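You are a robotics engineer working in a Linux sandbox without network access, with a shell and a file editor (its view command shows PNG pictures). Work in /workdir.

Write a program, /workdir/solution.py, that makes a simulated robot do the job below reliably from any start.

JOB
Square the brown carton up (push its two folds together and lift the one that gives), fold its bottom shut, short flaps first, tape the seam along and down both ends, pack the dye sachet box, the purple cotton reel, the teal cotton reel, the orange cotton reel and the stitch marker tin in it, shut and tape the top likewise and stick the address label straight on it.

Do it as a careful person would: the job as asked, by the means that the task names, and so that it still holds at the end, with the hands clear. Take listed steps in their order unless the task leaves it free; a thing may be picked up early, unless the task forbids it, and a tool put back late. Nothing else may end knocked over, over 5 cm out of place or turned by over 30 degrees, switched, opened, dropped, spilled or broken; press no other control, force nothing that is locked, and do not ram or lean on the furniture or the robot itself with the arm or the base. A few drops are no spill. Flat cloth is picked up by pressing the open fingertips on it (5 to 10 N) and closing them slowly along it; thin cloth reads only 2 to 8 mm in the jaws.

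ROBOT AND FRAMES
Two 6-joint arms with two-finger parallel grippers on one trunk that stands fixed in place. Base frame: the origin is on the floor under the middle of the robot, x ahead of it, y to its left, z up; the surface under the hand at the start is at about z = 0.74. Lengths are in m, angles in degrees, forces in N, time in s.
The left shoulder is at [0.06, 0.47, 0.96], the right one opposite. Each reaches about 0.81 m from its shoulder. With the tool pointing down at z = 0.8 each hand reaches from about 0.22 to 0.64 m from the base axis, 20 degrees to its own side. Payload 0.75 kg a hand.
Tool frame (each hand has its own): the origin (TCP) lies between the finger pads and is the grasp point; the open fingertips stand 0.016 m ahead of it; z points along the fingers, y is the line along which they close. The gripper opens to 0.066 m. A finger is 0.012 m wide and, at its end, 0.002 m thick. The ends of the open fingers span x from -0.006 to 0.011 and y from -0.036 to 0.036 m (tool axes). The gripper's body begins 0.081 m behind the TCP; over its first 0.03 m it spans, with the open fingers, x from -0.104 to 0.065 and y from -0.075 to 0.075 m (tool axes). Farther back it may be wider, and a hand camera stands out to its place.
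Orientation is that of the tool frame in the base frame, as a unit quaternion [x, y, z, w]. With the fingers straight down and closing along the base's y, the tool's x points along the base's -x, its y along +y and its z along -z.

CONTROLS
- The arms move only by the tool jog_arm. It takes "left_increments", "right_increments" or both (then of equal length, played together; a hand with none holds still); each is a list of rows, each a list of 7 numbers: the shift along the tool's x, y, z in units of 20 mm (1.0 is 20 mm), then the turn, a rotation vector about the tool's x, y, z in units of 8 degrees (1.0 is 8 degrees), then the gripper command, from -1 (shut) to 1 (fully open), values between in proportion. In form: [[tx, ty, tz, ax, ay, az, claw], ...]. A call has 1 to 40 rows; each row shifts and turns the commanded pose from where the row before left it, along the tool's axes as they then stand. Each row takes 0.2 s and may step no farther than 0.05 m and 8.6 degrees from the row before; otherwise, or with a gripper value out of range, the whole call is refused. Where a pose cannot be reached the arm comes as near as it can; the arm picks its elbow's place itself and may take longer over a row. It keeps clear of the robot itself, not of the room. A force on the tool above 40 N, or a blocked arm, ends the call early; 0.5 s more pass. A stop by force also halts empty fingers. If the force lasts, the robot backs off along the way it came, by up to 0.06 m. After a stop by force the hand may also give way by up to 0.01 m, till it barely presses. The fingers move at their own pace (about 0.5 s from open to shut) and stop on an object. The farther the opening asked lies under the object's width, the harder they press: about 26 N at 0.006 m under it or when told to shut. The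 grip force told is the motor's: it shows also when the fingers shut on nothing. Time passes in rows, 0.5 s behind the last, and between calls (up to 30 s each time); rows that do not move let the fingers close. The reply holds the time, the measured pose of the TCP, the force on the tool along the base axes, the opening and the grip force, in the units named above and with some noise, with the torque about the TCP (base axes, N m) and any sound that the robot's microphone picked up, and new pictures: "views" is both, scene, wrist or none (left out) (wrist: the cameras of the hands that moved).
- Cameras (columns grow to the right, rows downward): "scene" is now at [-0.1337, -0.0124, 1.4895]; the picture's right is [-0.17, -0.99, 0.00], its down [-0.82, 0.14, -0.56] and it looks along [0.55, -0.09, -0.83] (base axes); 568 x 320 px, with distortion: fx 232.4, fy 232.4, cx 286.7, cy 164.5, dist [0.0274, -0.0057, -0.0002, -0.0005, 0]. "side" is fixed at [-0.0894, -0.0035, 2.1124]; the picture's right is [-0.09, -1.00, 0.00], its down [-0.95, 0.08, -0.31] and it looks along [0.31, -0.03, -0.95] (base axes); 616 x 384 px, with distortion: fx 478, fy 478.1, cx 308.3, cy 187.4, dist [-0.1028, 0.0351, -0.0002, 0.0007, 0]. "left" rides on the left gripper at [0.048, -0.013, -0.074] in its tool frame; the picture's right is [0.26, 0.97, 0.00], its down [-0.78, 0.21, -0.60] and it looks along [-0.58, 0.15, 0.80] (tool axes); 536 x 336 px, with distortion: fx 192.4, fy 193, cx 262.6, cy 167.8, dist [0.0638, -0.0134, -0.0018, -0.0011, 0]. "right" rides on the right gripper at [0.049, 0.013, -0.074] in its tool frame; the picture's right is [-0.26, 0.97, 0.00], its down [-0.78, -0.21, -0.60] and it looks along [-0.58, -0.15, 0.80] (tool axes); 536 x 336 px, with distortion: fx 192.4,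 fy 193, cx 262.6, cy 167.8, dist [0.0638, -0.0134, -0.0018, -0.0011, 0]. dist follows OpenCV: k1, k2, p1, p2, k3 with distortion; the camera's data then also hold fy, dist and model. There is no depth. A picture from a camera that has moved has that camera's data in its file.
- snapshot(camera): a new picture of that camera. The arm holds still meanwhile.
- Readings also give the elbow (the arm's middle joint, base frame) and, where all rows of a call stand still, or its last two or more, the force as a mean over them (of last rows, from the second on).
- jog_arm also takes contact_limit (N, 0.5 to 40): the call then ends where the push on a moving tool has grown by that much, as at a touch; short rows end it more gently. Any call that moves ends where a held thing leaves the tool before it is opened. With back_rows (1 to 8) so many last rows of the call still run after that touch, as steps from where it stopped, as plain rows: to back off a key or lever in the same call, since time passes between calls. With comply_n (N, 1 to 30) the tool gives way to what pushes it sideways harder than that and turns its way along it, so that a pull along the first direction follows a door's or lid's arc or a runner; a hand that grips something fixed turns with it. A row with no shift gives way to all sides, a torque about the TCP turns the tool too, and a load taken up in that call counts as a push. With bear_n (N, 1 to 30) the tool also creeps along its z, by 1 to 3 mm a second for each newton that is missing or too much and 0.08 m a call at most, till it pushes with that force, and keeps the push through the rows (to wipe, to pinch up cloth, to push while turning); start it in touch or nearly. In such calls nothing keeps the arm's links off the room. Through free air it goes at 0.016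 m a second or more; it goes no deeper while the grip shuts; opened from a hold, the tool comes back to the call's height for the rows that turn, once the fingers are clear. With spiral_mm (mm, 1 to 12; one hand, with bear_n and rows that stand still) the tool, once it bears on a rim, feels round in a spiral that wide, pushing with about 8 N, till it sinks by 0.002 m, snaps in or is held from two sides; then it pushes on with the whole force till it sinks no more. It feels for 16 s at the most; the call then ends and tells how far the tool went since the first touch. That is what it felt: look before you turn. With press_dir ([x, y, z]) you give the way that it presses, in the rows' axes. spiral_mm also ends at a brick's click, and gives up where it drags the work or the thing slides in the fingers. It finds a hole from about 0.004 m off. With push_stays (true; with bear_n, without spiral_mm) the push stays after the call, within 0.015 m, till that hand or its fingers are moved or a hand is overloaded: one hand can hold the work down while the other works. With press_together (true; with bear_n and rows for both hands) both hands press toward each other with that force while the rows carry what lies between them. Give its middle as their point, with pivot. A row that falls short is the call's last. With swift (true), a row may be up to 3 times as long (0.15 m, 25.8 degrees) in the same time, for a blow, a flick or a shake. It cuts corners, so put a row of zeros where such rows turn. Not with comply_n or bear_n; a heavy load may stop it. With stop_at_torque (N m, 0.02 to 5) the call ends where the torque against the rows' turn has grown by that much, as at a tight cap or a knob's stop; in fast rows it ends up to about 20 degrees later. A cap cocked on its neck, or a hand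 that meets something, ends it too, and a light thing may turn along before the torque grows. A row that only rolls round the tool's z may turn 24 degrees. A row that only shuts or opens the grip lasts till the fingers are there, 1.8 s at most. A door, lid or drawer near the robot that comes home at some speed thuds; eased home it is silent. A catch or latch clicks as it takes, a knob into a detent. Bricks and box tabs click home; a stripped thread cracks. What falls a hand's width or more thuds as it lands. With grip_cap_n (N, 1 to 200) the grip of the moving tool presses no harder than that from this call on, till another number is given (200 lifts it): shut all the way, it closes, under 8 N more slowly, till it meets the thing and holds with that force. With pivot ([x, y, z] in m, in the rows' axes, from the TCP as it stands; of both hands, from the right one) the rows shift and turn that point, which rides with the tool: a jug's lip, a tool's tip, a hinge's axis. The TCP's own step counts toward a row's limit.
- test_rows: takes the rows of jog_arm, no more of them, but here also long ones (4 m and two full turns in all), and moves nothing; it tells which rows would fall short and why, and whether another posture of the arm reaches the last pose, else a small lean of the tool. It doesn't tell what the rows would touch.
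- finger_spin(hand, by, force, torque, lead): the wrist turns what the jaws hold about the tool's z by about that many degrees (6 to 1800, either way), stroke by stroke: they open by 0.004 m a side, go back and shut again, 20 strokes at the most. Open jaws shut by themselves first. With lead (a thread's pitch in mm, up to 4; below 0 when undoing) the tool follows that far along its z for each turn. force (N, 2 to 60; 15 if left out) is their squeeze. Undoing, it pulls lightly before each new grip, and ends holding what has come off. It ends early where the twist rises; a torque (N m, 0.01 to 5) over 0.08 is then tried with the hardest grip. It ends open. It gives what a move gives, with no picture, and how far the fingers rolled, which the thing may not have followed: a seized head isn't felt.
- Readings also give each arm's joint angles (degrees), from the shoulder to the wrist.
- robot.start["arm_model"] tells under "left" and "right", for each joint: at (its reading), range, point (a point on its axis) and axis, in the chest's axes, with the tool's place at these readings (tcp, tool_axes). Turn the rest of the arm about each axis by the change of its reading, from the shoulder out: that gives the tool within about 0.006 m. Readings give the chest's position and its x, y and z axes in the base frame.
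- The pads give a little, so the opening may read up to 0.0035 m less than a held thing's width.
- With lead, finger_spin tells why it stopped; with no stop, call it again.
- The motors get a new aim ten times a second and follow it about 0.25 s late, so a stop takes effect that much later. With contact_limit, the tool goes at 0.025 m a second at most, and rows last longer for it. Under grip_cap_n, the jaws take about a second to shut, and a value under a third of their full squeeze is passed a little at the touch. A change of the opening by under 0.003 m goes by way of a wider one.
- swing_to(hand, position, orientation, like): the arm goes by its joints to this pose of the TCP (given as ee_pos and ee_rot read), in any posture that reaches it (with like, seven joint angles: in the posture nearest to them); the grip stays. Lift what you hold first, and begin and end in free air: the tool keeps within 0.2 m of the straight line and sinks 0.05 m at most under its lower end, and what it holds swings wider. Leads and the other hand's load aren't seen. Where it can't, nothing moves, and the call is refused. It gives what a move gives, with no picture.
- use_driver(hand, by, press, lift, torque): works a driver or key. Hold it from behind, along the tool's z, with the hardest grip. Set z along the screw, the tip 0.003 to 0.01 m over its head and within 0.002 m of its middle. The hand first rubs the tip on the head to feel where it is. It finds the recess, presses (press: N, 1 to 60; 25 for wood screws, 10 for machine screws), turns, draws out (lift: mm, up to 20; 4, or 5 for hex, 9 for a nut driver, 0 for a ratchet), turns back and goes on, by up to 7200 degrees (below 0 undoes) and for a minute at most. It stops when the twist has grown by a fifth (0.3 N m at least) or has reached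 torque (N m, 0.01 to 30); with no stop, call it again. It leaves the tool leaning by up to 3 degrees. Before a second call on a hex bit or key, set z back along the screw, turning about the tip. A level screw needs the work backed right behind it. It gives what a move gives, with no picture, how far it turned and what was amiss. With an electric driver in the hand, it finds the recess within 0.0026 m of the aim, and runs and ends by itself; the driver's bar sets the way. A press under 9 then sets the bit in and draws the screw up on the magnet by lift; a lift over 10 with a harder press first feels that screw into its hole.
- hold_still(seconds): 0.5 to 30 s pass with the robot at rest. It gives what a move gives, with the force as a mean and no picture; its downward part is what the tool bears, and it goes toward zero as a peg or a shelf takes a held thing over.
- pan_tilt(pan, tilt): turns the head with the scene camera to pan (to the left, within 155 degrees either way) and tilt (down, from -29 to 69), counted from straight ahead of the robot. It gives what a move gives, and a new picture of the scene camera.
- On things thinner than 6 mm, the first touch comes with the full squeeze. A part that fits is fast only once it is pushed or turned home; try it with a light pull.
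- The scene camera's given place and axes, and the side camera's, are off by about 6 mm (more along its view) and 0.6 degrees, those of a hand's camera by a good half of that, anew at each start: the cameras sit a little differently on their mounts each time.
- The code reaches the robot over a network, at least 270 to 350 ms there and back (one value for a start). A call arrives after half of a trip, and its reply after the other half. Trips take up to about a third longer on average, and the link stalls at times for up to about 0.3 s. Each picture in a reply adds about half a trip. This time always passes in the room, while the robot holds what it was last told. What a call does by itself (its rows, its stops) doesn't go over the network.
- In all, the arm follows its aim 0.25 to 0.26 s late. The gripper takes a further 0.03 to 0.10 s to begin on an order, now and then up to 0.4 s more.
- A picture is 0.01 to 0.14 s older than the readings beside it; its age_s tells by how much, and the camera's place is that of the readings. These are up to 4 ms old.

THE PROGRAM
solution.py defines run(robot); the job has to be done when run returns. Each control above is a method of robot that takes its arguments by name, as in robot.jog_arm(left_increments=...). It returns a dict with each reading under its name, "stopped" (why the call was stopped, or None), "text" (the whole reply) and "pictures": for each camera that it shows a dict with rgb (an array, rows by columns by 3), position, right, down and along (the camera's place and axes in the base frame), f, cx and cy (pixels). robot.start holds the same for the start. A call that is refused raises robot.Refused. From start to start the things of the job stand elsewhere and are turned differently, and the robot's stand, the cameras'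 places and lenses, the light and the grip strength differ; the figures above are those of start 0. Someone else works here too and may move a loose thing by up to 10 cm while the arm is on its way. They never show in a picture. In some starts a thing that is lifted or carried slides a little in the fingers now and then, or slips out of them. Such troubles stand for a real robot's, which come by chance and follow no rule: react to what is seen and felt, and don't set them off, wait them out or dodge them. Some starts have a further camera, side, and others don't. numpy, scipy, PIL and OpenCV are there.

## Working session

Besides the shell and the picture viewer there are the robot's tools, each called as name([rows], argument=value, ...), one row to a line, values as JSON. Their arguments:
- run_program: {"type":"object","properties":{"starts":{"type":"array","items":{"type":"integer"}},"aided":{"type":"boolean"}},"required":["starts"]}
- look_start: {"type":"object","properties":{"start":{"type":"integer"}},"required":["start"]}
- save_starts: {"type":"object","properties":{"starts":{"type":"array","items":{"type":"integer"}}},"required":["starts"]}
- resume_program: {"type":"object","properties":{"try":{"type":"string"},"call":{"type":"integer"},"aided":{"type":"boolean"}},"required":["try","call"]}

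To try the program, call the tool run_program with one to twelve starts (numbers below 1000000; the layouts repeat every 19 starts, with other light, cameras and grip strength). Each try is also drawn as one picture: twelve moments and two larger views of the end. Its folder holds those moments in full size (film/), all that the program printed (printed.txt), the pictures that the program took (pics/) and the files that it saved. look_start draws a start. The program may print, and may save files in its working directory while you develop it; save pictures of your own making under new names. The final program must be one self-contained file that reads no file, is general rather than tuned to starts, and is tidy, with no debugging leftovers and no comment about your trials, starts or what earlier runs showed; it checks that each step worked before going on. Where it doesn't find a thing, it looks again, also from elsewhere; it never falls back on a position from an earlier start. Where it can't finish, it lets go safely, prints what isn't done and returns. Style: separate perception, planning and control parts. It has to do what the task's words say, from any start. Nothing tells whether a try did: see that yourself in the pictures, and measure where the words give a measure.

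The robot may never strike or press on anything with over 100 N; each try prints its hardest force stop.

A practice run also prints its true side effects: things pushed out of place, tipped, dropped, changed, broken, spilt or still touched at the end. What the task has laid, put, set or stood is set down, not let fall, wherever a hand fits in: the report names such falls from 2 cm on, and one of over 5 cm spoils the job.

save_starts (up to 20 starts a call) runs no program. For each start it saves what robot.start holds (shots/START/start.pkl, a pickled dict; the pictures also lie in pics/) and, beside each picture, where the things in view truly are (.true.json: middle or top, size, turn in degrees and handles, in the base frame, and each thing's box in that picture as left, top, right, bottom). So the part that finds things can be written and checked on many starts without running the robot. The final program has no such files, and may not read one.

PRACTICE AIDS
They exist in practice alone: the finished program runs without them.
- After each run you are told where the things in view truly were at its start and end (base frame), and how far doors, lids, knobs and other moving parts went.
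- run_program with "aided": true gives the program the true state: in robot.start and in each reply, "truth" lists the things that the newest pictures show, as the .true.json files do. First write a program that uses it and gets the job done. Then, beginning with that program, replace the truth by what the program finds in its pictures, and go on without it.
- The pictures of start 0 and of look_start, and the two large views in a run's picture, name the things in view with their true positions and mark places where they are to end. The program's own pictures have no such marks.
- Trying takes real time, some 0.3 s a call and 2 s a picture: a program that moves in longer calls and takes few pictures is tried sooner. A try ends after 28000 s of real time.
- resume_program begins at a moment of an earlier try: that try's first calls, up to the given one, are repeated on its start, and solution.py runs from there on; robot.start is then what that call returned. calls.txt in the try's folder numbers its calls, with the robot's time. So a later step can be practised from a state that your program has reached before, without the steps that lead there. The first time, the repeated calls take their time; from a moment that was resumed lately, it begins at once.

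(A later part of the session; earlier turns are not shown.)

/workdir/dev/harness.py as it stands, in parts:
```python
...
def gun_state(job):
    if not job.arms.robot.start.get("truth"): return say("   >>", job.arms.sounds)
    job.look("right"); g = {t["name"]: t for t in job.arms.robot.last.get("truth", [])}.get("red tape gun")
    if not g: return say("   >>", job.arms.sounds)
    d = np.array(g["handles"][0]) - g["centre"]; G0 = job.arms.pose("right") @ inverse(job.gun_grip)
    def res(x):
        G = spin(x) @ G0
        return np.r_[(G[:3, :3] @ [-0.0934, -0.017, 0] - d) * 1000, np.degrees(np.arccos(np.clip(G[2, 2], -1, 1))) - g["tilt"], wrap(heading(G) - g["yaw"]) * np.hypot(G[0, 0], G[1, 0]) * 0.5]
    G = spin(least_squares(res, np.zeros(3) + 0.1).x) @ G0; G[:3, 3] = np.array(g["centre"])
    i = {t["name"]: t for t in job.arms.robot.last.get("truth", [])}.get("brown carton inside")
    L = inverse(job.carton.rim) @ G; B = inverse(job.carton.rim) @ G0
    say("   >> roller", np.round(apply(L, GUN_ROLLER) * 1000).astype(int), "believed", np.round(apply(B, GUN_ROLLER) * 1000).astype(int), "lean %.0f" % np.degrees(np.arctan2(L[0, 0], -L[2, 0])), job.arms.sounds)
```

```bash
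cd /workdir && for s in 247 248 249 250 253 256 258 259 260 261 263; do echo "== $s"; grep -E ">> roller|gun fit|   tape \[" runs/115_start$s/log.txt | sed -e 's/   >> roller //; s/believed/b/; s/lean /L/; s/      gun fit/FIT/' | tr -s ' ' | sed -e "s/'rip'/r/g; s/'snap'/S/g; s/, //g" | awk '{printf "%s | ", substr($0,1,62)} /tape \[/{print ""}' | head -7; echo; done | cut -c1-560
```

```text
== 247
[147 15 -39] b [144 0 -34] L-2 [] | FIT [-0.0036 -0. 0.0001 0.0679 -2.242 0.0443] [7635] 0.8738738 | [131 7 -9] b [111 4 -3] L0 [rr] | [ 8 4 15] b [ 3 2 16] L16 [rrrr] | [-138 2 7] b [-144 0 7] L26 [rrr] | [-127 9 -52] b [-118 6 -38] L53 [rr] | [-130 11 -52] b [-111 12 -39] L32 [S] | [-159 3 42] b [-151 1 49] L31 [] |  tape [1. 1. 1.] | 
[147 12 -38] b [145 0 -35] L-2 [] | FIT [-0.0054 -0.0005 0. 0.0196 -1.5683 0.0235] [6627] 0.978494 | [130 6 -4] b [114 3 -2] L-0 [rr] | [ 2 0 15] b [-1 -1 13] L15 [rrrr] | [-140 -4 9] b [-143 -3 7] L26 [rrr] | [-125 1 -49] b [-114 6 -40] L54 [rSr] | [-126 3 -51] b [-109 8 -45] L34 [S] | [-161 2 44] b [-148 2 48] L30 [] |  tape [1. 1. 1.] | 

== 248
[136 -5 -40] b [145 2 -32] L-1 [] | FIT [-0.0016 0.0006 -0.0032 0.0921 1.6277 0.0772] [3050] 0.8 | [124 9 -11] b [112 4 1] L2 [rr] | [ 7 2 14] b [10 4 24] L19 [rrrr] | [-150 -6 -1] b [-144 -1 10] L26 [rrr] | [-134 -4 -66] b [-115 8 -38] L51 [r] | [-139 -8 -56] b [-109 11 -33] L33 [] | [-177 -13 35] b [-149 1 54] L28 [S] |  tape [1. 1. 1.] | 
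[132 1 -42] b [141 4 -33] L-2 [] | FIT [-0.0059 0.0002 -0.0025 0.0475 0.692 0.0708] [5651] 0.7850 | [121 13 -8] b [109 6 1] L2 [rSrSrr] | [-7 0 15] b [ 0 -1 21] L16 [rrrr] | [-150 -4 3] b [-147 -1 10] L27 [rrr] | [-133 -8 -57] b [-117 4 -37] L53 [rrSr] | [-136 -4 -55] b [-111 8 -37] L34 [rS] | [-172 -2 37] b [-153 2 52] L31 [] |  tape [1. 1. 1.] | 

== 249
[144 -3 -44] b [143 0 -32] L-2 [] | FIT [-0.0003 -0. -0.0052 0.1009 0.0556 0.0136] [2728] 0.872727 | [131 7 -15] b [109 3 1] L1 [rr] | [32 1 15] b [11 4 23] L21 [rrrrr] | [-138 -6 0] b [-144 1 12] L25 [rrrr] | [-123 -9 -64] b [-116 8 -35] L50 [r] | [-132 -6 -57] b [-113 12 -32] L31 [] | [-163 -7 32] b [-149 3 52] L28 [] |  tape [1. 1. 1.] | 
[144 -9 -42] b [143 0 -33] L-2 [] | FIT [-0.0037 0.0001 -0.0051 0.0815 1.6375 0.051 ] [4235] 0.779 | [130 1 -10] b [104 3 2] L1 [rSrSrr] | [16 -1 15] b [ 4 2 21] L18 [rrrr] | [-139 -6 4] b [-147 -3 10] L26 [rrr] | [-123 -12 -60] b [-113 4 -36] L51 [rSr] | [-129 -9 -53] b [-110 9 -33] L32 [rS] | [-170 -17 39] b [-152 -1 54] L27 [] |  tape [1. 1. 1.] | 

== 250
[146 -4 -38] b [147 0 -33] L-1 [] | FIT [-0.0053 -0.0002 -0.002 0.0869 -1.5519 0.0538] [6548] 0.90 | [124 0 -3] b [108 4 2] L0 [r] | [ 4 -3 15] b [ 4 0 15] L16 [rrrr] | [-141 -4 10] b [-142 -1 10] L26 [rrr] | [-119 -9 -52] b [-103 8 -36] L52 [r] | [-122 -10 -51] b [-100 8 -41] L33 [S] | [-165 -4 43] b [-147 0 50] L29 [] |  tape [1. 1. 1.] | 
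[145 1 -45] b [148 0 -32] L-2 [] | FIT [-0.0116 -0.0008 -0.0025 0.0334 -2.4635 0.0111] [7235] 0.8 | [124 12 -4] b [106 5 1] L0 [r] | [-1 5 15] b [ 0 -3 18] L15 [Srrrr] | [-143 4 9] b [-141 -2 10] L25 [rrr] | [-133 11 -55] b [-117 2 -37] L51 [r] | [-136 12 -52] b [-111 8 -38] L32 [S] | [-169 8 42] b [-148 0 53] L28 [] |  tape [0.37 0.97 0.67] | 
 tape [0.33 0.97 0.73] | 
[145 6 -39] b [146 2 -33] L-1 [] | FIT [-0.0057 -0.0006 -0.0015 0.0198 -1.4485 0.026 ] [6236] 0.8 | [126 0 -1] b [111 5 3] L1 [rr] | [ 3 -8 15] b [ 1 -4 15] L16 [rrrr] | [-140 -8 12] b [-141 -4 12] L26 [rrr] | [-124 0 8] b [-128 17 -1] L66 [] | [-117 -19 -23] b [-98 15 -18] L37 [rS] | [-152 -23 58] b [-149 2 54] L35 [rS] |  tape [1. 1. 1.] | 

== 253
[154 -6 -37] b [147 -1 -33] L-1 [] | FIT [-0.0019 -0.0001 0.0005 0.0521 0.4107 -0.0174] [4637] 0.87 | [132 6 -5] b [112 2 0] L-1 [rr] | [18 3 15] b [ 8 2 17] L17 [rrrr] | [-133 -1 8] b [-141 -2 9] L26 [rrr] | [-124 7 5] b [-133 11 1] L64 [] | [-122 12 -49] b [-109 11 -37] L33 [rS] | [-161 8 43] b [-148 0 53] L29 [] |  tape [1. 1. 1.] | 
[154 -6 -35] b [147 1 -33] L-1 [] | FIT [-0.0013 -0. 0.0031 0.0208 1.5099 -0.0418] [6244] 0.896226 | [131 3 -5] b [115 2 -1] L-1 [rr] | [15 1 15] b [ 5 3 16] L17 [rrrr] | [-133 0 9] b [-143 0 9] L26 [rrr] | [-119 7 8] b [-131 16 1] L66 [] | [-118 5 7] b [-125 25 7] L42 [] | [-141 -11 56] b [-148 3 52] L36 [rSrS] |  tape [1. 1. 1.] | 

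== 256
[147 -11 -38] b [145 0 -32] L-2 [] | FIT [-0.0015 0. -0.006 0.0956 1.278 0.0462] [3849] 0.896551724 | [130 2 -5] b [111 4 4] L-0 [rr] | [13 3 15] b [ 6 3 20] L17 [rrrr] | [-137 -4 6] b [-143 -2 11] L25 [rrr] | [-116 2 5] b [-127 17 0] L66 [] | [-118 -14 -49] b [-99 10 -36] L34 [rS] | [-156 2 45] b [-149 2 56] L30 [] |  tape [1. 1. 1.] | 

== 258
[143 0 -44] b [144 0 -33] L-2 [] | FIT [-0.0033 0.0005 0.0001 0.0611 -1.3708 0.0751] [9344] 0.846 | [127 4 -11] b [109 2 1] L1 [rr] | [19 -1 14] b [ 9 1 20] L20 [rrr] | [-145 -8 1] b [-145 -3 8] L25 [rrrr] | [-129 10 -57] b [-118 6 -37] L52 [r] | [-134 -2 -55] b [-108 10 -34] L32 [S] | [-162 7 34] b [-146 -4 50] L29 [] |  tape [1. 1. 1.] | 
[141 3 -38] b [143 -2 -34] L-2 [] | FIT [-0.0013 -0. 0.0006 0.034 -1.979 -0.0206] [5631] 0.9310344 | [127 -1 -7] b [108 -1 -1] L2 [rr] | [ 5 -5 15] b [ 4 1 17] L17 [rrrr] | [-145 -10 7] b [-144 -5 9] L26 [rrr] | [-127 -4 -55] b [-112 4 -38] L52 [rrSr] | [-131 -2 -52] b [-109 5 -39] L33 [S] | [-171 -4 42] b [-150 -2 52] L28 [] |  tape [1. 1. 1.] | 

== 259
[139 -1 -47] b [144 0 -35] L-1 [] | FIT [-0.0072 -0.0002 -0.0014 0.0323 1.4543 0.0707] [4437] 0.71 | [122 3 -9] b [105 3 2] L2 [] | [74 -6 5] b [53 -4 7] L27 [] | [-15 28 46] b [-46 21 36] L44 [] | [-8 29 70] b [-29 25 25] L84 [] | [23 31 23] b [-9 25 0] L62 [] |  tape [0. 0. 0.] | 
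[140 4 -47] b [144 1 -33] L-1 [] | FIT [-0.0053 0.0001 -0.0008 0.0471 -1.1845 0.0908] [4943] 0.72 | [124 9 -13] b [108 8 2] L1 [] | [ 3 9 14] b [ 5 3 25] L17 [] | [-151 5 -3] b [-146 -1 11] L24 [] | [-129 2 -65] b [-114 4 -38] L51 [] | [-135 5 -57] b [-112 9 -33] L33 [] | [-170 -1 31] b [-150 0 52] L29 [] | 
== 260
[141 -10 -36] b [146 -2 -33] L-2 [] | FIT [-0.0046 -0.0002 -0.0048 0.0984 -1.2443 0.0153] [5027] 0.9 | [125 -3 -4] b [112 1 -1] L0 [rr] | [ 1 -7 15] b [ 1 0 14] L16 [rrrr] | [-144 -10 10] b [-144 -3 9] L25 [rrr] | [-121 -5 5] b [-125 11 -5] L65 [] | [-116 -18 -25] b [-101 12 -23] L38 [rS] | [-155 -28 54] b [-150 -3 48] L34 [rS] |  tape [1. 1. 1.] | 
[142 -6 -36] b [146 -1 -33] L-2 [] | FIT [-0.0052 -0.0004 -0.0039 0.0461 -1.2663 -0.0117] [5337] 0. | [124 -7 -1] b [112 0 1] L-0 [rr] | [ -2 -11 14] b [ 0 -1 14] L15 [rrrr] | [-143 -14 12] b [-143 -4 9] L25 [rrr] | [-74 8 16] b [-84 15 -5] L71 [r] | [-44 14 15] b [-58 22 0] L53 [r] | [-159 -33 52] b [-151 0 53] L31 [r] |  tape [0.1 1. 1. ] | 
 tape [0.1 1. 1. ] | 
[142 -11 -35] b [145 1 -32] L-2 [] | FIT [-0.0047 -0.0005 -0.0056 0.0515 0.0616 -0.0153] [4936] 0.9 | [127 -5 0] b [112 1 2] L1 [rr] | [ -3 -12 14] b [-1 -3 14] L15 [rrrr] | [-145 -15 13] b [-145 -5 11] L25 [rrr] | [-74 2 16] b [-83 14 -4] L71 [r] | [-43 4 16] b [-59 21 -4] L54 [r] | [-160 -32 55] b [-150 -2 54] L31 [r] |  tape [0.1 1. 1. ] | 
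 tape [0.1 1. 1. ] | 
[140 -4 -34] b [145 -1 -31] L-3 [] | FIT [-0.004 -0.0003 -0.0032 0.0461 -1.7857 -0.0024] [4936] 0.9 | [123 -1 7] b [113 2 6] L-0 [rr] | [ -1 -11 15] b [-1 -4 14] L15 [rrr] | [-144 -11 14] b [-143 -4 11] L25 [rrr] | [-76 8 16] b [-85 14 -5] L71 [r] | [-47 15 15] b [-59 22 0] L53 [] | [-161 -19 53] b [-150 0 55] L31 [r] |  tape [0.1 1. 1. ] | 
 tape [0.13 1. 1. ] | 

== 261
[147 0 -44] b [149 -1 -36] L-2 [] | FIT [-0.0031 0.0004 0.0004 0.1033 -0.6626 0.1337] [5945] 0.884 | [126 1 -9] b [109 4 1] L0 [rr] | [17 -3 14] b [12 1 21] L19 [rrr] | [-143 -3 -2] b [-141 0 8] L25 [rrrr] | [-130 5 -66] b [-115 4 -40] L50 [r] | [-139 1 -60] b [-109 7 -36] L30 [] | [-171 2 29] b [-147 2 49] L28 [] |  tape [1. 1. 1.] | 
[143 -7 -41] b [145 -2 -37] L-2 [] | FIT [-0.0026 -0.0001 0.0003 0.0577 -0.3285 -0.0004] [5234] 0.8 | [126 1 -9] b [109 4 -2] L1 [rSrr] | [ 1 -5 15] b [ 2 1 19] L16 [rrrr] | [-145 -4 3] b [-144 -1 7] L25 [rrr] | [-128 -2 -63] b [-112 3 -40] L51 [rSr] | [-132 0 -55] b [-109 9 -38] L33 [S] | [-175 0 35] b [-151 3 49] L28 [] |  tape [1. 1. 1.] | 

== 263
[145 6 -41] b [144 0 -34] L-1 [] | FIT [-0.0038 -0. 0.0031 0.0062 -1.1868 0.0192] [5638] 0.851063 | [128 -4 -6] b [112 3 2] L1 [rr] | [ 8 -5 15] b [ 8 2 20] L17 [rrrr] | [-144 -10 3] b [-145 -2 9] L26 [rrr] | [-130 0 -56] b [-117 6 -36] L53 [rr] | [-130 -8 -53] b [-106 9 -35] L33 [S] | [-161 -8 35] b [-147 -4 48] L31 [] |  tape [1. 1. 1.] | 
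[144 4 -38] b [146 -1 -33] L-2 [] | FIT [-0.0026 -0.0001 0.0013 0.0165 -1.0519 -0.0255] [4527] 0.6 | [128 -4 -7] b [114 1 -1] L-0 [rr] | [ 7 -3 15] b [ 6 3 19] L17 [rrrrr] | [-143 -10 4] b [-142 -4 8] L26 [rrr] | [-127 0 -58] b [-115 5 -38] L53 [rSr] | [-130 -1 -53] b [-108 9 -37] L34 [rS] | [-166 -3 44] b [-149 0 55] L30 [] |  tape [1. 1. 1.] | 
```

```bash
cd /workdir; wc -l dev/src/*.py; cat dev/src/3_planning.py
```

```text
   383 dev/src/1_geometry.py
   550 dev/src/2_perception.py
   930 dev/src/3_planning.py
   218 dev/src/4_control.py
   656 dev/src/5_job.py
  2737 total


# ======================================================================================
# Planning
# ======================================================================================

# The longest step and the largest turn of one row.
BRISK, STEADY, CAREFUL, GENTLE = (0.035, 7.0), (0.015, 5.0), (0.01, 3.0), (0.006, 3.0)
DOWN = aimed((0, 0, 0), -Z, -X)
HOVER = 0.11
HOME = {side: shift(0.3, 0.58 * OUTWARD[side], 1.06) @ DOWN for side in SIDES}


@dataclass(frozen=True)
class Goal:
    """A TCP pose, the force to exert there at a point of the tool frame, and the opening.

    An opening of None keeps the one before.
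    """
    pose: np.ndarray
    push: np.ndarray = field(default_factory=lambda: np.zeros(3))
    contact: np.ndarray = field(default_factory=lambda: np.zeros(3))
    opening: float | None = None

    def within(self, frame):
        """The goal in the base frame, if it is given in this frame."""
        return replace(self, pose=frame @ self.pose, push=frame[:3, :3] @ self.push)


@dataclass(frozen=True)
class Load:
    """A held thing: its weight, and its centre and outline in the tool frame."""
    weight: float
    centre: np.ndarray
    points: np.ndarray

    def bulk(self, pose):
        """Small blocks on the outline, with the tool at a pose."""
        return [Box(pose @ shift(*point), np.full(3, 0.012)) for point in self.points]


# ---- Paths ---------------------------------------------------------------------------

def path_margin(side, poses):
    """The least joint margin along a path; negative also where a joint would have to wrap round."""
    joints = np.array([joints_for(side, pose) for pose in poses])
    if len(joints) > 1 and np.abs(np.diff(joints, axis=0)).max() > 180:
        return -180.0
    return min(joint_margin(row) for row in joints)


def check_path(side, poses, start_joints):
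    """Raises unless the arm can follow the poses; it may come back from beyond its range."""
    allowed = min(0.0, joint_margin(start_joints) - 1)
    if path_margin(side, poses) < allowed or np.abs(joints_for(side, poses[0]) - start_joints).max() > 180:
        raise Unreachable(f"the {side} arm cannot reach {np.round(origin(poses[-1]), 2)}")


def goals_of(side, path):
    """A goal or a pose, or a list of them, as a list of goals."""
    goals = [goal if isinstance(goal, Goal) else Goal(goal) for goal in (path if isinstance(path, list) else [path])]
    return [replace(goal, pose=within_reach(side, goal.pose)) for goal in goals]


def straight_rows(starts, paths, pace):
    """One goal per row along straight lines; the hands pass their goals together."""
    rows = {side: [] for side in paths}
    now = dict(starts)
    for index in range(max(map(len, paths.values()))):
        ends = {}
        for side, path in paths.items():
            end = path[min(index, len(path) - 1)]
            ends[side] = replace(end, opening=now[side].opening) if end.opening is None else end
        count = int(max(max(*np.divide(apart(now[side].pose, end.pose), pace), length(end.push - now[side].push) / 3)
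                        for side, end in ends.items())) + 1
        for side, end in ends.items():
            start = now[side]
            rows[side] += [replace(end, pose=blend(start.pose, end.pose, share),
                                   push=start.push + share * (end.push - start.push),
                                   contact=end.contact if end.push.any() else start.contact)
                           for share in np.arange(1, count + 1) / count]
        now = ends
    return rows


def clearance(points, obstacles):
    return min(box.distance(points).min() for box in obstacles)


DETOURS = sorted(grid((0, -15, 15, -35, 35), (0, -8, -16, -28, -42, 12), (0, -15, 15, 35), (0,), (0, -30, 30), (0,)),
                 key=lambda detour: length(detour * (1, 1, 1, 1, 0.6, 1)))


def joint_path(side, first, last, obstacles, outline):
    """Joint angles from first to last, with the least detour that keeps the arm off the obstacles."""
    def room(joints):
        points = arm_points(side, joints, outline)
        return np.array([box.distance(points).min() for box in obstacles])

    shares = np.linspace(0, 1, 8 + int(np.abs(last - first).max() / 8))[:, None]
    wanted = np.minimum(0.035, np.minimum(room(first) + 0.06 * shares, room(last) + 0.06 * (1 - shares)) - 0.006)
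    low, high = np.min([JOINT_RANGE[0] + (0, 0, 12, 0, 0, 0), first, last], axis=0), np.max([JOINT_RANGE[1], first, last], axis=0)
    best, least = None, 0.025
    order = list(range(1, len(shares) - 1))
    for detour in DETOURS:
        path = np.clip(first + shares * (last - first) + np.minimum(1, 4 * np.minimum(shares, 1 - shares)) * detour, low, high)
        lack = 0.0
        for index in list(order):
            lack = max(lack, np.max(wanted[index] - room(path[index])))
            if lack >= least:
                order.sort(key=lambda other: abs(other - index))
                break
        else:
            best, least = path, lack - 0.002
            if least <= 0:
                break
    if best is None:
        raise Unreachable(f"the {side} arm has no free way to {np.round(origin(tool_pose(side, last)), 2)}")
    say("      lack", round(least + 0.002, 3)) if least > 0.005 else None  #DEV
    return best


def joint_rows(side, start, pose, obstacles, load=None):
    """One goal per row along a free way in the joints' space."""
    outline = hand_points() if load is None else np.vstack([hand_points(), load.points])
    path = joint_path(side, joints_for(side, start.pose), joints_for(side, pose), obstacles, outline)
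    poses = [tool_pose(side, joints) for joints in path]
    times = np.cumsum([0] + [np.max(np.divide(apart(a, b), BRISK)) for a, b in itertools.pairwise(poses)])
    ticks = np.linspace(0, times[-1], int(times[-1]) + 2)[1:-1]
    rows = np.column_stack([np.interp(ticks, times, column) for column in path.T])
    return [Goal(step, opening=start.opening) for step in [tool_pose(side, joints) for joints in rows] + [pose]]


def viewpoint(side, eye, target, roll):
    """The TCP pose with the hand's camera at eye, looking at target, rolled about that line."""
    sight = aimed(eye, np.asarray(target) - eye, X + 0.01 * Y) @ turn(Z, roll)
    return sight @ inverse(aimed(CAMERA_PLACE[side], CAMERA_AXIS[side], -X))


def calibration_poses(side, target, count=8):
    """Poses that see the target from postures as different as may be, in an order with short ways."""
    poses = []
    for x, y, z, roll in grid((0.2, 0.28, 0.36), (-0.06, 0.04, 0.14, 0.24), (0.98, 1.06), range(0, 360, 30)):
        pose = viewpoint(side, np.array([x, target[1] + y * OUTWARD[side], z]), target, roll)
        hand, joints = apply(pose, hand_points()), joints_for(side, pose)
        easy = joint_margin(joints) > 12 and joints[2] < 135 and abs(joints[3]) < 110
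        if easy and hand[:, 2].min() > 0.89 and hand[:, 0].max() < 0.5:
            poses.append(pose)
    if len(poses) < count:
        raise Unreachable(f"the {side} hand cannot look at the carton")
    joints = np.array([joints_for(side, pose) for pose in poses]) * (1, 1, 1, 1, 1, 0.5)
    home = joints_for(side, HOME[side]) * (1, 1, 1, 1, 1, 0.5)
    chosen = [np.argmin(length(joints - home))]
    while len(chosen) < count:
        chosen.append(np.argmax(length(joints[:, None] - joints[chosen]).min(axis=1)))
    order = min(itertools.permutations(chosen),
                key=lambda way: np.abs(np.diff([home, *joints[list(way)], home], axis=0)).max(axis=1).sum())
    return [poses[index] for index in order]


def lookout(side, target, eyes, obstacles, near=None):
    """The pose nearest to near that sees the target from the first of the eyes that allows one."""
    near = joints_for(side, HOME[side] if near is None else near)
    for eye in eyes:
        poses = [viewpoint(side, np.array(eye, float), target, roll) for roll in range(0, 360, 15)]
        poses = [pose for pose in poses if joint_margin(joints_for(side, pose)) > 3
                 and clearance(apply(pose, hand_points()), obstacles) > 0.02]
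        if poses:
            return min(poses, key=lambda pose: length(joints_for(side, pose) - near))
    raise Unreachable(f"the {side} hand cannot look at {np.round(target, 2)}")


# ---- Handling the carton with both hands ---------------------------------------------
# The left hand works at the carton's -x end, the right one at its +x end.

def both(goal_at, stages):
    """A path for each hand: goal_at(end, *stage) for all stages, where end is -1 or 1."""
    return {side: [goal_at(-OUTWARD[side], *stage) for stage in stages] for side in SIDES}


def between(first, second, count):
    return [blend(first, second, share) for share in np.arange(1, count + 1) / count]


def edge_goal(point, inward, tilt, push):
    """The open fingertips side by side, tilted from straight down towards inward; level, they end on the point."""
    edge = np.array([FINGER_WIDTH / 2 * (1 if tilt > 90 else -1), 0, FINGERTIP])
    point = point - edge[0] * Z
    pose = aimed(point, sin(tilt) * inward - cos(tilt) * Z, -cos(tilt) * inward - sin(tilt) * Z) @ shift(*-edge)
    return Goal(pose, push, edge, FULL_OPENING)


def press_goal(frame, point, inward, lean, force):
    """The open fingertips side by side on something level."""
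    pose = fingertips(point + FINGER_WIDTH / 2 * sin(lean) * Z, sin(lean) * inward - cos(lean) * Z, -inward)
    return Goal(pose, -force * Z, FINGERTIP * Z, FULL_OPENING).within(frame)


def flat_pull(middle, goal):
    """Where shut fingers press on the flat carton to draw a frame on its middle towards a goal, and the motion to expect.

    Drawn off its middle it turns as it goes. The turn comes first; a later pull can make up for the way.
    """
    wanted, weight, gyration = inverse(middle) @ goal, 0.3, 0.112
    points = grid(np.linspace(-0.11, 0.11, 23), np.linspace(-0.04, 0.04, 17), (0,))
    turning = np.cross(Z, points) / gyration**2
    lack, ease = np.radians(heading(wanted)) - turning @ origin(wanted), weight**-2 + length(turning)**2
    best = np.argmin(np.abs(lack) / np.sqrt(ease) + 0.02 * length(points))
    way = origin(wanted) + turning[best] * lack[best] / ease[best]
    return middle @ shift(*points[best]), middle @ placed(*way, np.degrees(turning[best] @ way)) @ inverse(middle)


def sliding_goals(start, goal, above, opening):
    """The right hand comes from above, presses on the carton and draws a frame on its top from start to goal.

    Returns the goals of the approach, the touch, the drag and the way up.
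    """
    def goal_at(frame, height, force, drag=0.0):
        press = press_goal(frame, height * Z, -X, 14, force)
        return replace(press, push=press.push + drag * unit(origin(goal) - origin(start)), opening=opening)

    return ([goal_at(start, above, 0), goal_at(start, 0.015, 0)], [goal_at(start, 0, 0)],
            [goal_at(start, 0, 10), goal_at(start, 0, 10, 5), goal_at(goal, 0, 10, 5), goal_at(goal, 0, 10), goal_at(goal, 0.012, 0)],
            [goal_at(goal, above, 0)])


SHOVE = 0.01


def fold_goals(bed, stages):
    """Holds the two outer folds of the lying tube.

    A stage gives the skew, how far the lower long wall is raised about the fold that stays on the
    table, the left hand's tilt, the squeeze, how far each hand stays out from its fold, and how far both stay above.
    The left hand bears on the table, where its fingers would jam if they slid, so the right one shoves the
    tube against them. It stays nearly upright, or its fold would slide up the fingers.
    """
    def goal_at(end, skew, raised, tilt, force, gaps=(0.0, 0.0), lift=0.0):
        pivot = np.array([HALF_LENGTH - CARD, 0, CARD])
        folds = {-1: pivot + 2 * (HALF_LENGTH - CARD) * (sin(raised) * Z - cos(raised) * X),
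                 1: pivot + 2 * (HALF_WIDTH - CARD) * (sin(skew - raised) * Z + cos(skew - raised) * X)}
        if end > 0:
            tilt, above = np.interp(skew, (50, 135), (14, 25)), np.interp(skew, (20, 50), (-0.003, -0.005))
        else:
            above = np.interp(tilt, (45, 85), (0, 0.005))
        point = folds[end] + end * gaps[end > 0] * X + (lift + above) * Z
        point[2] = max(point[2], FINGER_WIDTH * sin(tilt) + lift) - FINGER_WIDTH / 2
        weight = (2 + 0.2 * force) * Z * (end < 0 and raised == 0 and force > 0)
        return edge_goal(point, -end * X, tilt, force * unit(folds[-end] - folds[end]) - weight).within(bed @ shift(-SHOVE))
    return both(goal_at, stages)


def unfolding(skew):
    """The stages that come down beside the folds, touch the table, squeeze, and open the tube from a skew.

    Card springs back, so they go well beyond square.
    """
    tilt = np.interp(skew, (20, 35, 50, 85), (14, 20, 30, 45))
    wide, tight = (0.0, SHOVE + 0.015), (0.0, -0.005)
    bend = [(10, 0, 14, 12, tight), (10, 0, 14, 19, tight), (20, 0, 14, 14), (35, 0, 20, 9), (50, 0, 30, 6),
            (75, 8, 50, 4), (100, 26, 75, 3), (130, 43, 90, 3), (139, 47, 90, 2)]
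    return ([(0, 0, tilt, 0, wide, lift) for lift in (0.06, 0.009)], [(0, 0, tilt, 0, wide)],
            [(skew, 0, tilt, 0, wide), (skew, 0, tilt, 0, tight), (skew, 0, tilt, np.interp(skew, (20, 75), (12, 4)), tight)],
            [stage for stage in bend if stage[0] > skew + 5])


FOLD_LEAVE = [(115, 24, 75, 2), (98, 4, 52, 1), (85, 0, 45, 0, (0.012, 0.012), 0.01), (85, 0, 45, 0, (0.025, 0.035), 0.06)]


def wall_goals(stages, slack=0.0):
    """Presses the half-open fingertips on the middles of both short walls, which are felt to lie slack farther in.

    A stage gives the frame in the tube's middle, the hands' tilt in it, their squeeze and their gap.
    """
    def goal_at(end, frame, tilt, force, gap=0.0):
        return replace(edge_goal(end * (HALF_LENGTH + gap - slack) * X, -end * X, tilt, -end * force * X), opening=0.036).within(frame)
    return both(goal_at, stages)


def turning_over(start, goal, tilts, roll, force):
    """Takes the tube by its short walls, rolls it in the air and sets it down.

    Start and goal are the frames of the grip, with the hands' tilts in them. Returns the stages
    of five parts: approach, squeeze, lift and roll, lower, let go.
    """
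    unrolled = shift(*np.array([0.34, goal[1, 3], 0.98]) - origin(goal)) @ goal @ turn(X, roll)
    approach = [(shift(z=0.05) @ start, tilts[0], 0, 0.02), (start, tilts[0], 0, 0.013)]
    squeeze = [(start, tilts[0], 0), (start, tilts[0], force), (shift(z=0.02) @ start, tilts[0], force)]
    lifted = shift(z=0.1) @ start
    carry = [(shift(z=0.04) @ frame, tilts[0], force) for frame in [lifted] + between(lifted, unrolled, 6)]
    carry += [(unrolled @ turn(X, -angle), 90, force) for angle in np.linspace(0, roll, 7)]
    lower = [(shift(z=height) @ goal, tilts[1], force) for height in (0.07, 0.015)]
< truncated lines 300-638 >
...orce in ((0.1, 0), (0.06, 0), (0.0, 16))]


def side_hold(rim):
    """Holds the carton beside the gun's way."""
    return [press_goal(rim, np.array([-0.01, aside, height]), -Y, 50, force)
            for aside, height, force in ((0.09, 0.05, 0), (0.06, 0.015, 0), (0.06, 0.0, 20))]


# ---- The label -----------------------------------------------------------------------
# Its frame has x from the end that stands out of the feeder to the other end.

LABEL_ON_RIM = shift(y=0.03)
PINCHED = 0.014 - LABEL_LENGTH / 2
LABEL_DROOP = 15


def label_goals(frame, askew, stages):
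    """The left hand's fingers above one another; a stage gives their tips' place along and above the label, their pitch and the opening.

    They pitch about the label's cross axis, so that they do not twist it when they hold it askew.
    """
    grip = turn(Z, askew) @ fingertips((0, 0, 0), X, -Y)
    return [Goal(shift(along, 0, height) @ turn(Y, pitch + (pitch - 15) * abs(askew) / 90) @ grip, opening=opening).within(frame)
            for along, height, pitch, opening in stages]


LABEL_APPROACH = [(PINCHED - 0.04, 0.06, 19, 0.02), (PINCHED - 0.03, 0, 19, 0.02)]
LABEL_PINCH = [(PINCHED, 0, 19, 0.02)] + [(PINCHED, 0, 19, 0.0)] * 4
LABEL_PEEL = [(PINCHED - 0.005, 0.02, 19, 0.0), (PINCHED - 0.01, 0.05, 19, 0.0), (PINCHED - 0.03, 0.11, 15, 0.0)]
LABEL_ARRIVE = [(-0.034, 0.1, 15, 0.0), (-0.034, 0.06, 15, 0.0)]
LABEL_LAY = [(-0.034, 0.044, 15, 0.0), (-0.039, 0.03, 17, 0.0), (-0.0425, 0.016, 21, 0.0), (PINCHED, 0.007, 26, 0.0)]
LABEL_LEAVE = [(PINCHED, 0.01, 26, 0.008)] * 3 + [(-0.072, 0.012, 31, 0.008), (-0.085, 0.03, 34, 0.008), (-0.09, 0.07, 30, 0.008)]
LABEL_LOAD = Load(0.0, np.zeros(3), grid((-0.038, 0.038), (0, 0.03), (0.06, 0.11)))


def held_label(frame, stage):
    """Where the label hangs while the hand is at a stage."""
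    along, height, pitch, _ = stage
    return frame @ shift(along, 0, height) @ turn(Y, pitch + LABEL_DROOP) @ shift(-PINCHED)


def smoothing_goals(side, frame, stages):
    """A hand's fingertips side by side on the label; a stage gives their place towards the hand's end, their height and their force."""
    end, lean = -OUTWARD[side], {"left": 45, "right": 36}[side]
    return [replace(press_goal(frame, np.array([end * along, 0, height]), -end * X, lean, force), opening=0.045)
            for along, height, force in stages]


SMOOTH_READY = [(0.11, 0.07, 0)]
SMOOTH_DOWN = [(0.018, 0.06, 0), (0.018, 0.012, 0)]
SMOOTH_TOUCH, SMOOTH_HOLD = [(0.018, 0, 0)], [(0.018, 0, 18)]
SMOOTH_RUB = [(0.018, 0, 6), (0.059, 0, 6), (0.059, 0.012, 0), (0.018, 0.012, 0)]


# ---- Choosing the places of the work -------------------------------------------------

@dataclass(frozen=True)
class Sweep:
    """What some work needs round its place: the hands' poses, and points that hands, gun and carton pass through."""
    paths: list
    points: np.ndarray

    @classmethod
    def of(cls, cartons, *works, held=()):
        """Each work is a path of goals for one hand or both; held lists the points of what the right one holds in the last."""
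        paths, points = [], [place_points(carton.panels(), *edge_points(carton.panels(), 0.02)[:2]) for carton in cartons]
        for work in works:
            for side, goals in work.items():
                paths.append((side, [goal.pose for goal in goals]))
                for row in straight_rows({side: goals[0]}, {side: goals}, (0.03, 12))[side]:
                    points.append(apply(row.pose, hand_points(row.opening or 0.0)))
                    if work is works[-1] and len(held):
                        points.append(apply(row.pose, held))
        points = np.vstack(points)
        return cls(paths, points[np.unique(np.round(points / 0.012), axis=0, return_index=True)[1]])

    def margin(self, place):
        return min(path_margin(side, [place @ pose for pose in poses]) for side, poses in self.paths)

    def room(self, place, obstacles):
        return clearance(apply(place, self.points), obstacles)


@cache
def squaring_sweep():
    bed = np.eye(4)
    tube = lying_carton(bed, 87)
    return Sweep.of([lying_carton(bed, skew) for skew in (FLAT_SKEW, 45, 87)],
                    fold_goals(bed, sum(unfolding(FLAT_SKEW), []) + FOLD_LEAVE),
                    wall_goals(standing_up(tube, tube)[0]))


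def on_table(upper, lower):
    """The standing carton, in the frame of its place."""
    carton = replace(standing_carton(np.eye(4), lower), upper=upper)
    return replace(carton, pose=shift(z=-TABLE) @ carton.pose)


@cache
def packing_sweep():
    tube, upright, spread = on_table((0,) * 4, (0,) * 4), on_table((0,) * 4, SHUT), on_table((-80, 0, -80, 0), SHUT)
    slots = [{"left": [Goal(pose) for pose in packing_way(upright, name)]} for name in ITEMS]
    return Sweep.of([tube, upright, spread], wall_goals(standing_up(tube, tube)[-1]), wall_goals(turning_upright(upright, upright)[-1]),
                    spreading_goals(upright.rim, sum(long_flap_spread(), [])), *slots,
                    *(short_flap_goals(sum(short_flap_fold(carton.rim), [])) for carton in (tube, upright)))


@cache
def taping_sweep(bottom_up):
    carton = on_table(SHUT, (0,) * 4 if bottom_up else SHUT)
    rim = carton.rim
    works = [short_flap_goals(short_flap_carry(rim, rim)[1]), long_flap_goals(rim, sum(long_flap_fold(0 if bottom_up else SPREAD), [])),
             {"left": seam_hold(rim)}, {"left": side_hold(rim)}]
    if bottom_up:
        works.append(wall_goals(turning_upright(carton, carton)[0]))
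    stages = [TAPE_BESIDE] + TAPE_READY + TAPE_FAR_WALL + TAPE_FAR_HALF + TAPE_NEAR_HALF + TAPE_NEAR_WALL + TAPE_CUT + TAPE_LEAVE
    return Sweep.of([carton], *works, {"right": roller_goals(rim, HANGING_GRIP, stages)}, held=gun_load(HANGING_GRIP).points)


@cache
def peeling_sweep(askew):
    return Sweep.of([], {"left": label_goals(shift(z=LABEL_HEIGHT - TABLE), askew, LABEL_APPROACH + LABEL_PINCH + LABEL_PEEL)})


@cache
def labelling_sweep(askew):
    carton = on_table(SHUT, SHUT)
    label = carton.rim @ LABEL_ON_RIM
    return Sweep.of([carton], {"left": label_goals(label, askew, LABEL_ARRIVE + LABEL_LAY + LABEL_LEAVE)},
                    {"left": smoothing_goals("left", label, SMOOTH_DOWN + SMOOTH_RUB)},
                    {"right": smoothing_goals("right", label, SMOOTH_READY + SMOOTH_DOWN + SMOOTH_RUB)})


def flat_outline(bed):
    return apply(bed, grid(np.linspace(0.001 - HALF_LENGTH, 2 * HALF_WIDTH + HALF_LENGTH, 20), np.linspace(-1, 1, 14) * (WALL / 2 + FLAP), (CARD,)))


def footprint(place):
    return apply(place, grid(np.linspace(-1, 1, 12) * HALF_LENGTH, np.linspace(-1, 1, 9) * HALF_WIDTH, (0.02,)))


def overhang(place, table):
    return max(0.0, table.corners()[:, 0].min() - footprint(place)[:, 0].min())


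def best_place(sweep, candidates, fixed, cost):
    """The place at the least cost among those that leave the joints and the sweep the most room."""
    def merit(place):
        ease = min(sweep.margin(place) / 6, 1)
        return -np.inf if ease < 0 else min(ease, sweep.room(place, fixed) / 0.018) - cost(place)
    best = max(candidates, key=merit)
    if sweep.margin(best) < 0:
        raise Unreachable("there is no place on the table where both arms can work")
    return best


def places_on(xs, ys, yaws):
    return [placed(x, y, TABLE, yaw) for x, y, yaw in grid(xs, ys, yaws)]


@dataclass(frozen=True)
class Stations:
    """Where the carton is squared, where it is stood and packed, and where its bottom and its top are taped."""
    bed: np.ndarray
    pack: np.ndarray
    bottom: np.ndarray
    top: np.ndarray

    def busy(self, bed=None):
        """The points near the table that the work passes through; bed is where the carton lies, if it still does."""
        points = [apply(self.pack, packing_sweep().points), apply(self.bottom, taping_sweep(True).points)]
        points += [footprint(place) for place in between(self.pack, self.bottom, 6)]
        if bed is not None:
            points += [apply(self.bed, squaring_sweep().points), flat_outline(blend(bed, self.bed, 0.5)), flat_outline(self.bed)]
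        points = np.vstack(points)
        return points[points[:, 2] < TABLE + REEL[2] + 0.015]


def choose_bed(bed, places):
    """Where the flat carton is best squared: where it lies, if that will do."""
    fixed = bulks(places, *ITEMS) + [BASE_PLATE]
    beds = [bed] + places_on(np.arange(0.325, 0.45, 0.01), np.arange(-0.21, 0.06, 0.01), (-90,))
    return best_place(squaring_sweep(), beds, fixed, lambda place: 0.45 * (place is not bed) + 0.5 * apart(place, bed)[0])


def choose_stations(bed, places, table):
    fixed = bulks(places, *ITEMS) + [BASE_PLATE]
    pack = best_place(packing_sweep(), places_on(np.arange(0.28, 0.345, 0.01), np.arange(-0.03, 0.025, 0.01), (-97, -90, -84)), fixed,
                      lambda place: 4 * overhang(place, table) + 2 * origin(place)[1])
    candidates = places_on(np.arange(0.31, 0.365, 0.005), np.arange(-0.115, -0.05, 0.01), (-42, -39, -36, -33))
    bottom, top = (best_place(taping_sweep(bottom_up), candidates, fixed, lambda place: overhang(place, table) + origin(place)[1])
                   for bottom_up in (True, False))
    return Stations(choose_bed(bed, places), pack, bottom, top)


def choose_labelling(place, places, table):
    """How far askew the fingers take the label, and where the carton stands meanwhile: at its present place, if that will do."""
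    fixed, feeder = bulks(places) + [BASE_PLATE], places["address label"]

    def merit(option):
        askew, spot = option
        peeling, labelling = peeling_sweep(askew), labelling_sweep(askew)
        ease = min(peeling.margin(feeder) / 6, peeling.room(feeder, [block(spot, (2 * HALF_LENGTH, 2 * HALF_WIDTH, WALL + 2 * CARD))]) / 0.02, 1)
        if ease > 0:
            ease = min(ease, labelling.margin(spot) / 6, labelling.room(spot, fixed) / 0.012)
        return ease - abs(askew) / 80 - 0.3 * (spot is not place) - 0.5 * apart(spot, place)[0] - 4 * overhang(spot, table)

    spots = [place] + places_on(np.arange(0.3, 0.39, 0.02), np.arange(-0.27, -0.06, 0.02), (heading(place),))
    return max(itertools.product(range(10, -41, -10), spots), key=merit)


# ---- Moving things out of the way ----------------------------------------------------

TILTS = (0, -12, 12, -24, 24, -35, 35, -45, -6, 6, -18, 18, -30, 30, -40, 21, -21)
AMPLE = 2


@dataclass(frozen=True)
class Transfer:
    """A thing to be moved to a spot, by which hand at what tilt, and how easily it is taken."""
    name: str
    spot: np.ndarray
    side: str
    tilt: float
    ease: float


@dataclass(frozen=True)
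class Clearing:
    """Plans where the things wait: out of the busy points, and where they can be taken for packing.

    The standard is the share of the usual margins that is asked for.
    """
    busy: np.ndarray
    table: Box
    carton: Box
    open_carton: Box
    standard: float = 1.0

    def fine(self, name, places, ease=1.3):
        """Whether a thing can stay where it is."""
        packed = list(ITEMS)[:list(ITEMS).index(name) + 1]
        around = bulks(places, *packed) + [BASE_PLATE, self.open_carton]
        return (clearance(self.busy, bulk(name, places[name])) > 0.008
                and item_grasp("left", name, places[name], SLOTS[name][4], around)[1] >= ease * self.standard)

    def spots(self, name, places, for_good):
        """Free places for a thing, those with room all round first; for good, they are clear of the work."""
        near, left = self.table.corners()[:, 0].min(), self.table.corners()[:, 1].max()
        others, spots = bulks(places, name) + [self.carton], []
        best, step = np.array([0.35, 0.2 if for_good else 0.0, TABLE]), 0.005 + 0.01 * self.standard
        for spot in places_on(np.arange(near + step, 0.6, step), np.arange(left - 0.03, best[1] - 0.2, -step),
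                              (0, 45, 90, 135) if name in TURNS else (0,)):
            outline = apply(spot, grid((-1, 0, 1), (-1, 0, 1), (0.1, 0.5)) * ITEMS[name] * (0.5, 0.5, 1))
            gaps = np.array([clearance(self.busy, bulk(name, spot)) - 0.008 - 0.01 * self.standard if for_good else 1,
                             clearance(outline, others) - 0.008, left - outline[:, 1].max(), outline[:, 0].min() - near + 0.015])
            if gaps.min() > 0:
                spots.append((np.minimum(gaps, 0.022).sum() - 0.03 * length(origin(spot) - best), spot))
        return [spot for _, spot in sorted(spots, key=lambda entry: -entry[0])][:int(80 / self.standard**2)]

    def transfer(self, side, name, places):
        """The left hand puts a thing where it is fine; the right one puts it where the left one can take it with ease."""
        around = bulks(places, name) + [BASE_PLATE, self.carton]
        eases = {}
        for tilt in TILTS:
            eases[tilt] = min(item_grasp(side, name, places[name], tilt, around)[1], AMPLE)
            if list(eases.values()).count(AMPLE) == 3 / self.standard:
                break
        tilts = [tilt for tilt in sorted(eases, key=lambda tilt: -eases[tilt]) if eases[tilt] > 0][:int(3 / self.standard)]
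        good = [other for other in ITEMS if other in places and other != name and self.fine(other, places)]

        def serves(spot):
            after = {**places, name: spot}
            if side == "right":
                return item_grasp("left", name, spot, 0, around)[1] >= AMPLE * self.standard
            return all(self.fine(other, after) for other in [name] + good if length(origin(after[other]) - origin(spot)) < 0.16)

        for spot in filter(serves, self.spots(name, places, side == "left") if tilts else []):
            for tilt in tilts:
                if item_grasp(side, name, spot, tilt, around)[1] >= 1.2 * self.standard:
                    return Transfer(name, spot, side, tilt, eases[tilt])
        return None

    def next_transfer(self, places):
        """The thing to move next, with smaller margins where the table is crowded; None if none need or can be moved."""
        misplaced = [name for name in ITEMS if name in places and not self.fine(name, places, 0.8)]
        options = {}
        for name in misplaced:
            options["left", name] = self.transfer("left", name, places)
            if options["left", name] and options["left", name].ease >= AMPLE:
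                return options["left", name]
        if max((option.ease for option in options.values() if option), default=0) < 1.3:
            for name in misplaced:
                around = bulks(places, name) + [BASE_PLATE, self.carton]
                if all(item_grasp("left", name, places[name], tilt, around)[1] < 1.3 for tilt in TILTS):
                    options["right", name] = self.transfer("right", name, places)
        if misplaced and not any(options.values()) and self.standard > 0.25:
            return replace(self, standard=self.standard / 2).next_transfer(places)
        return max(filter(None, options.values()), key=lambda option: option.ease, default=None)
```

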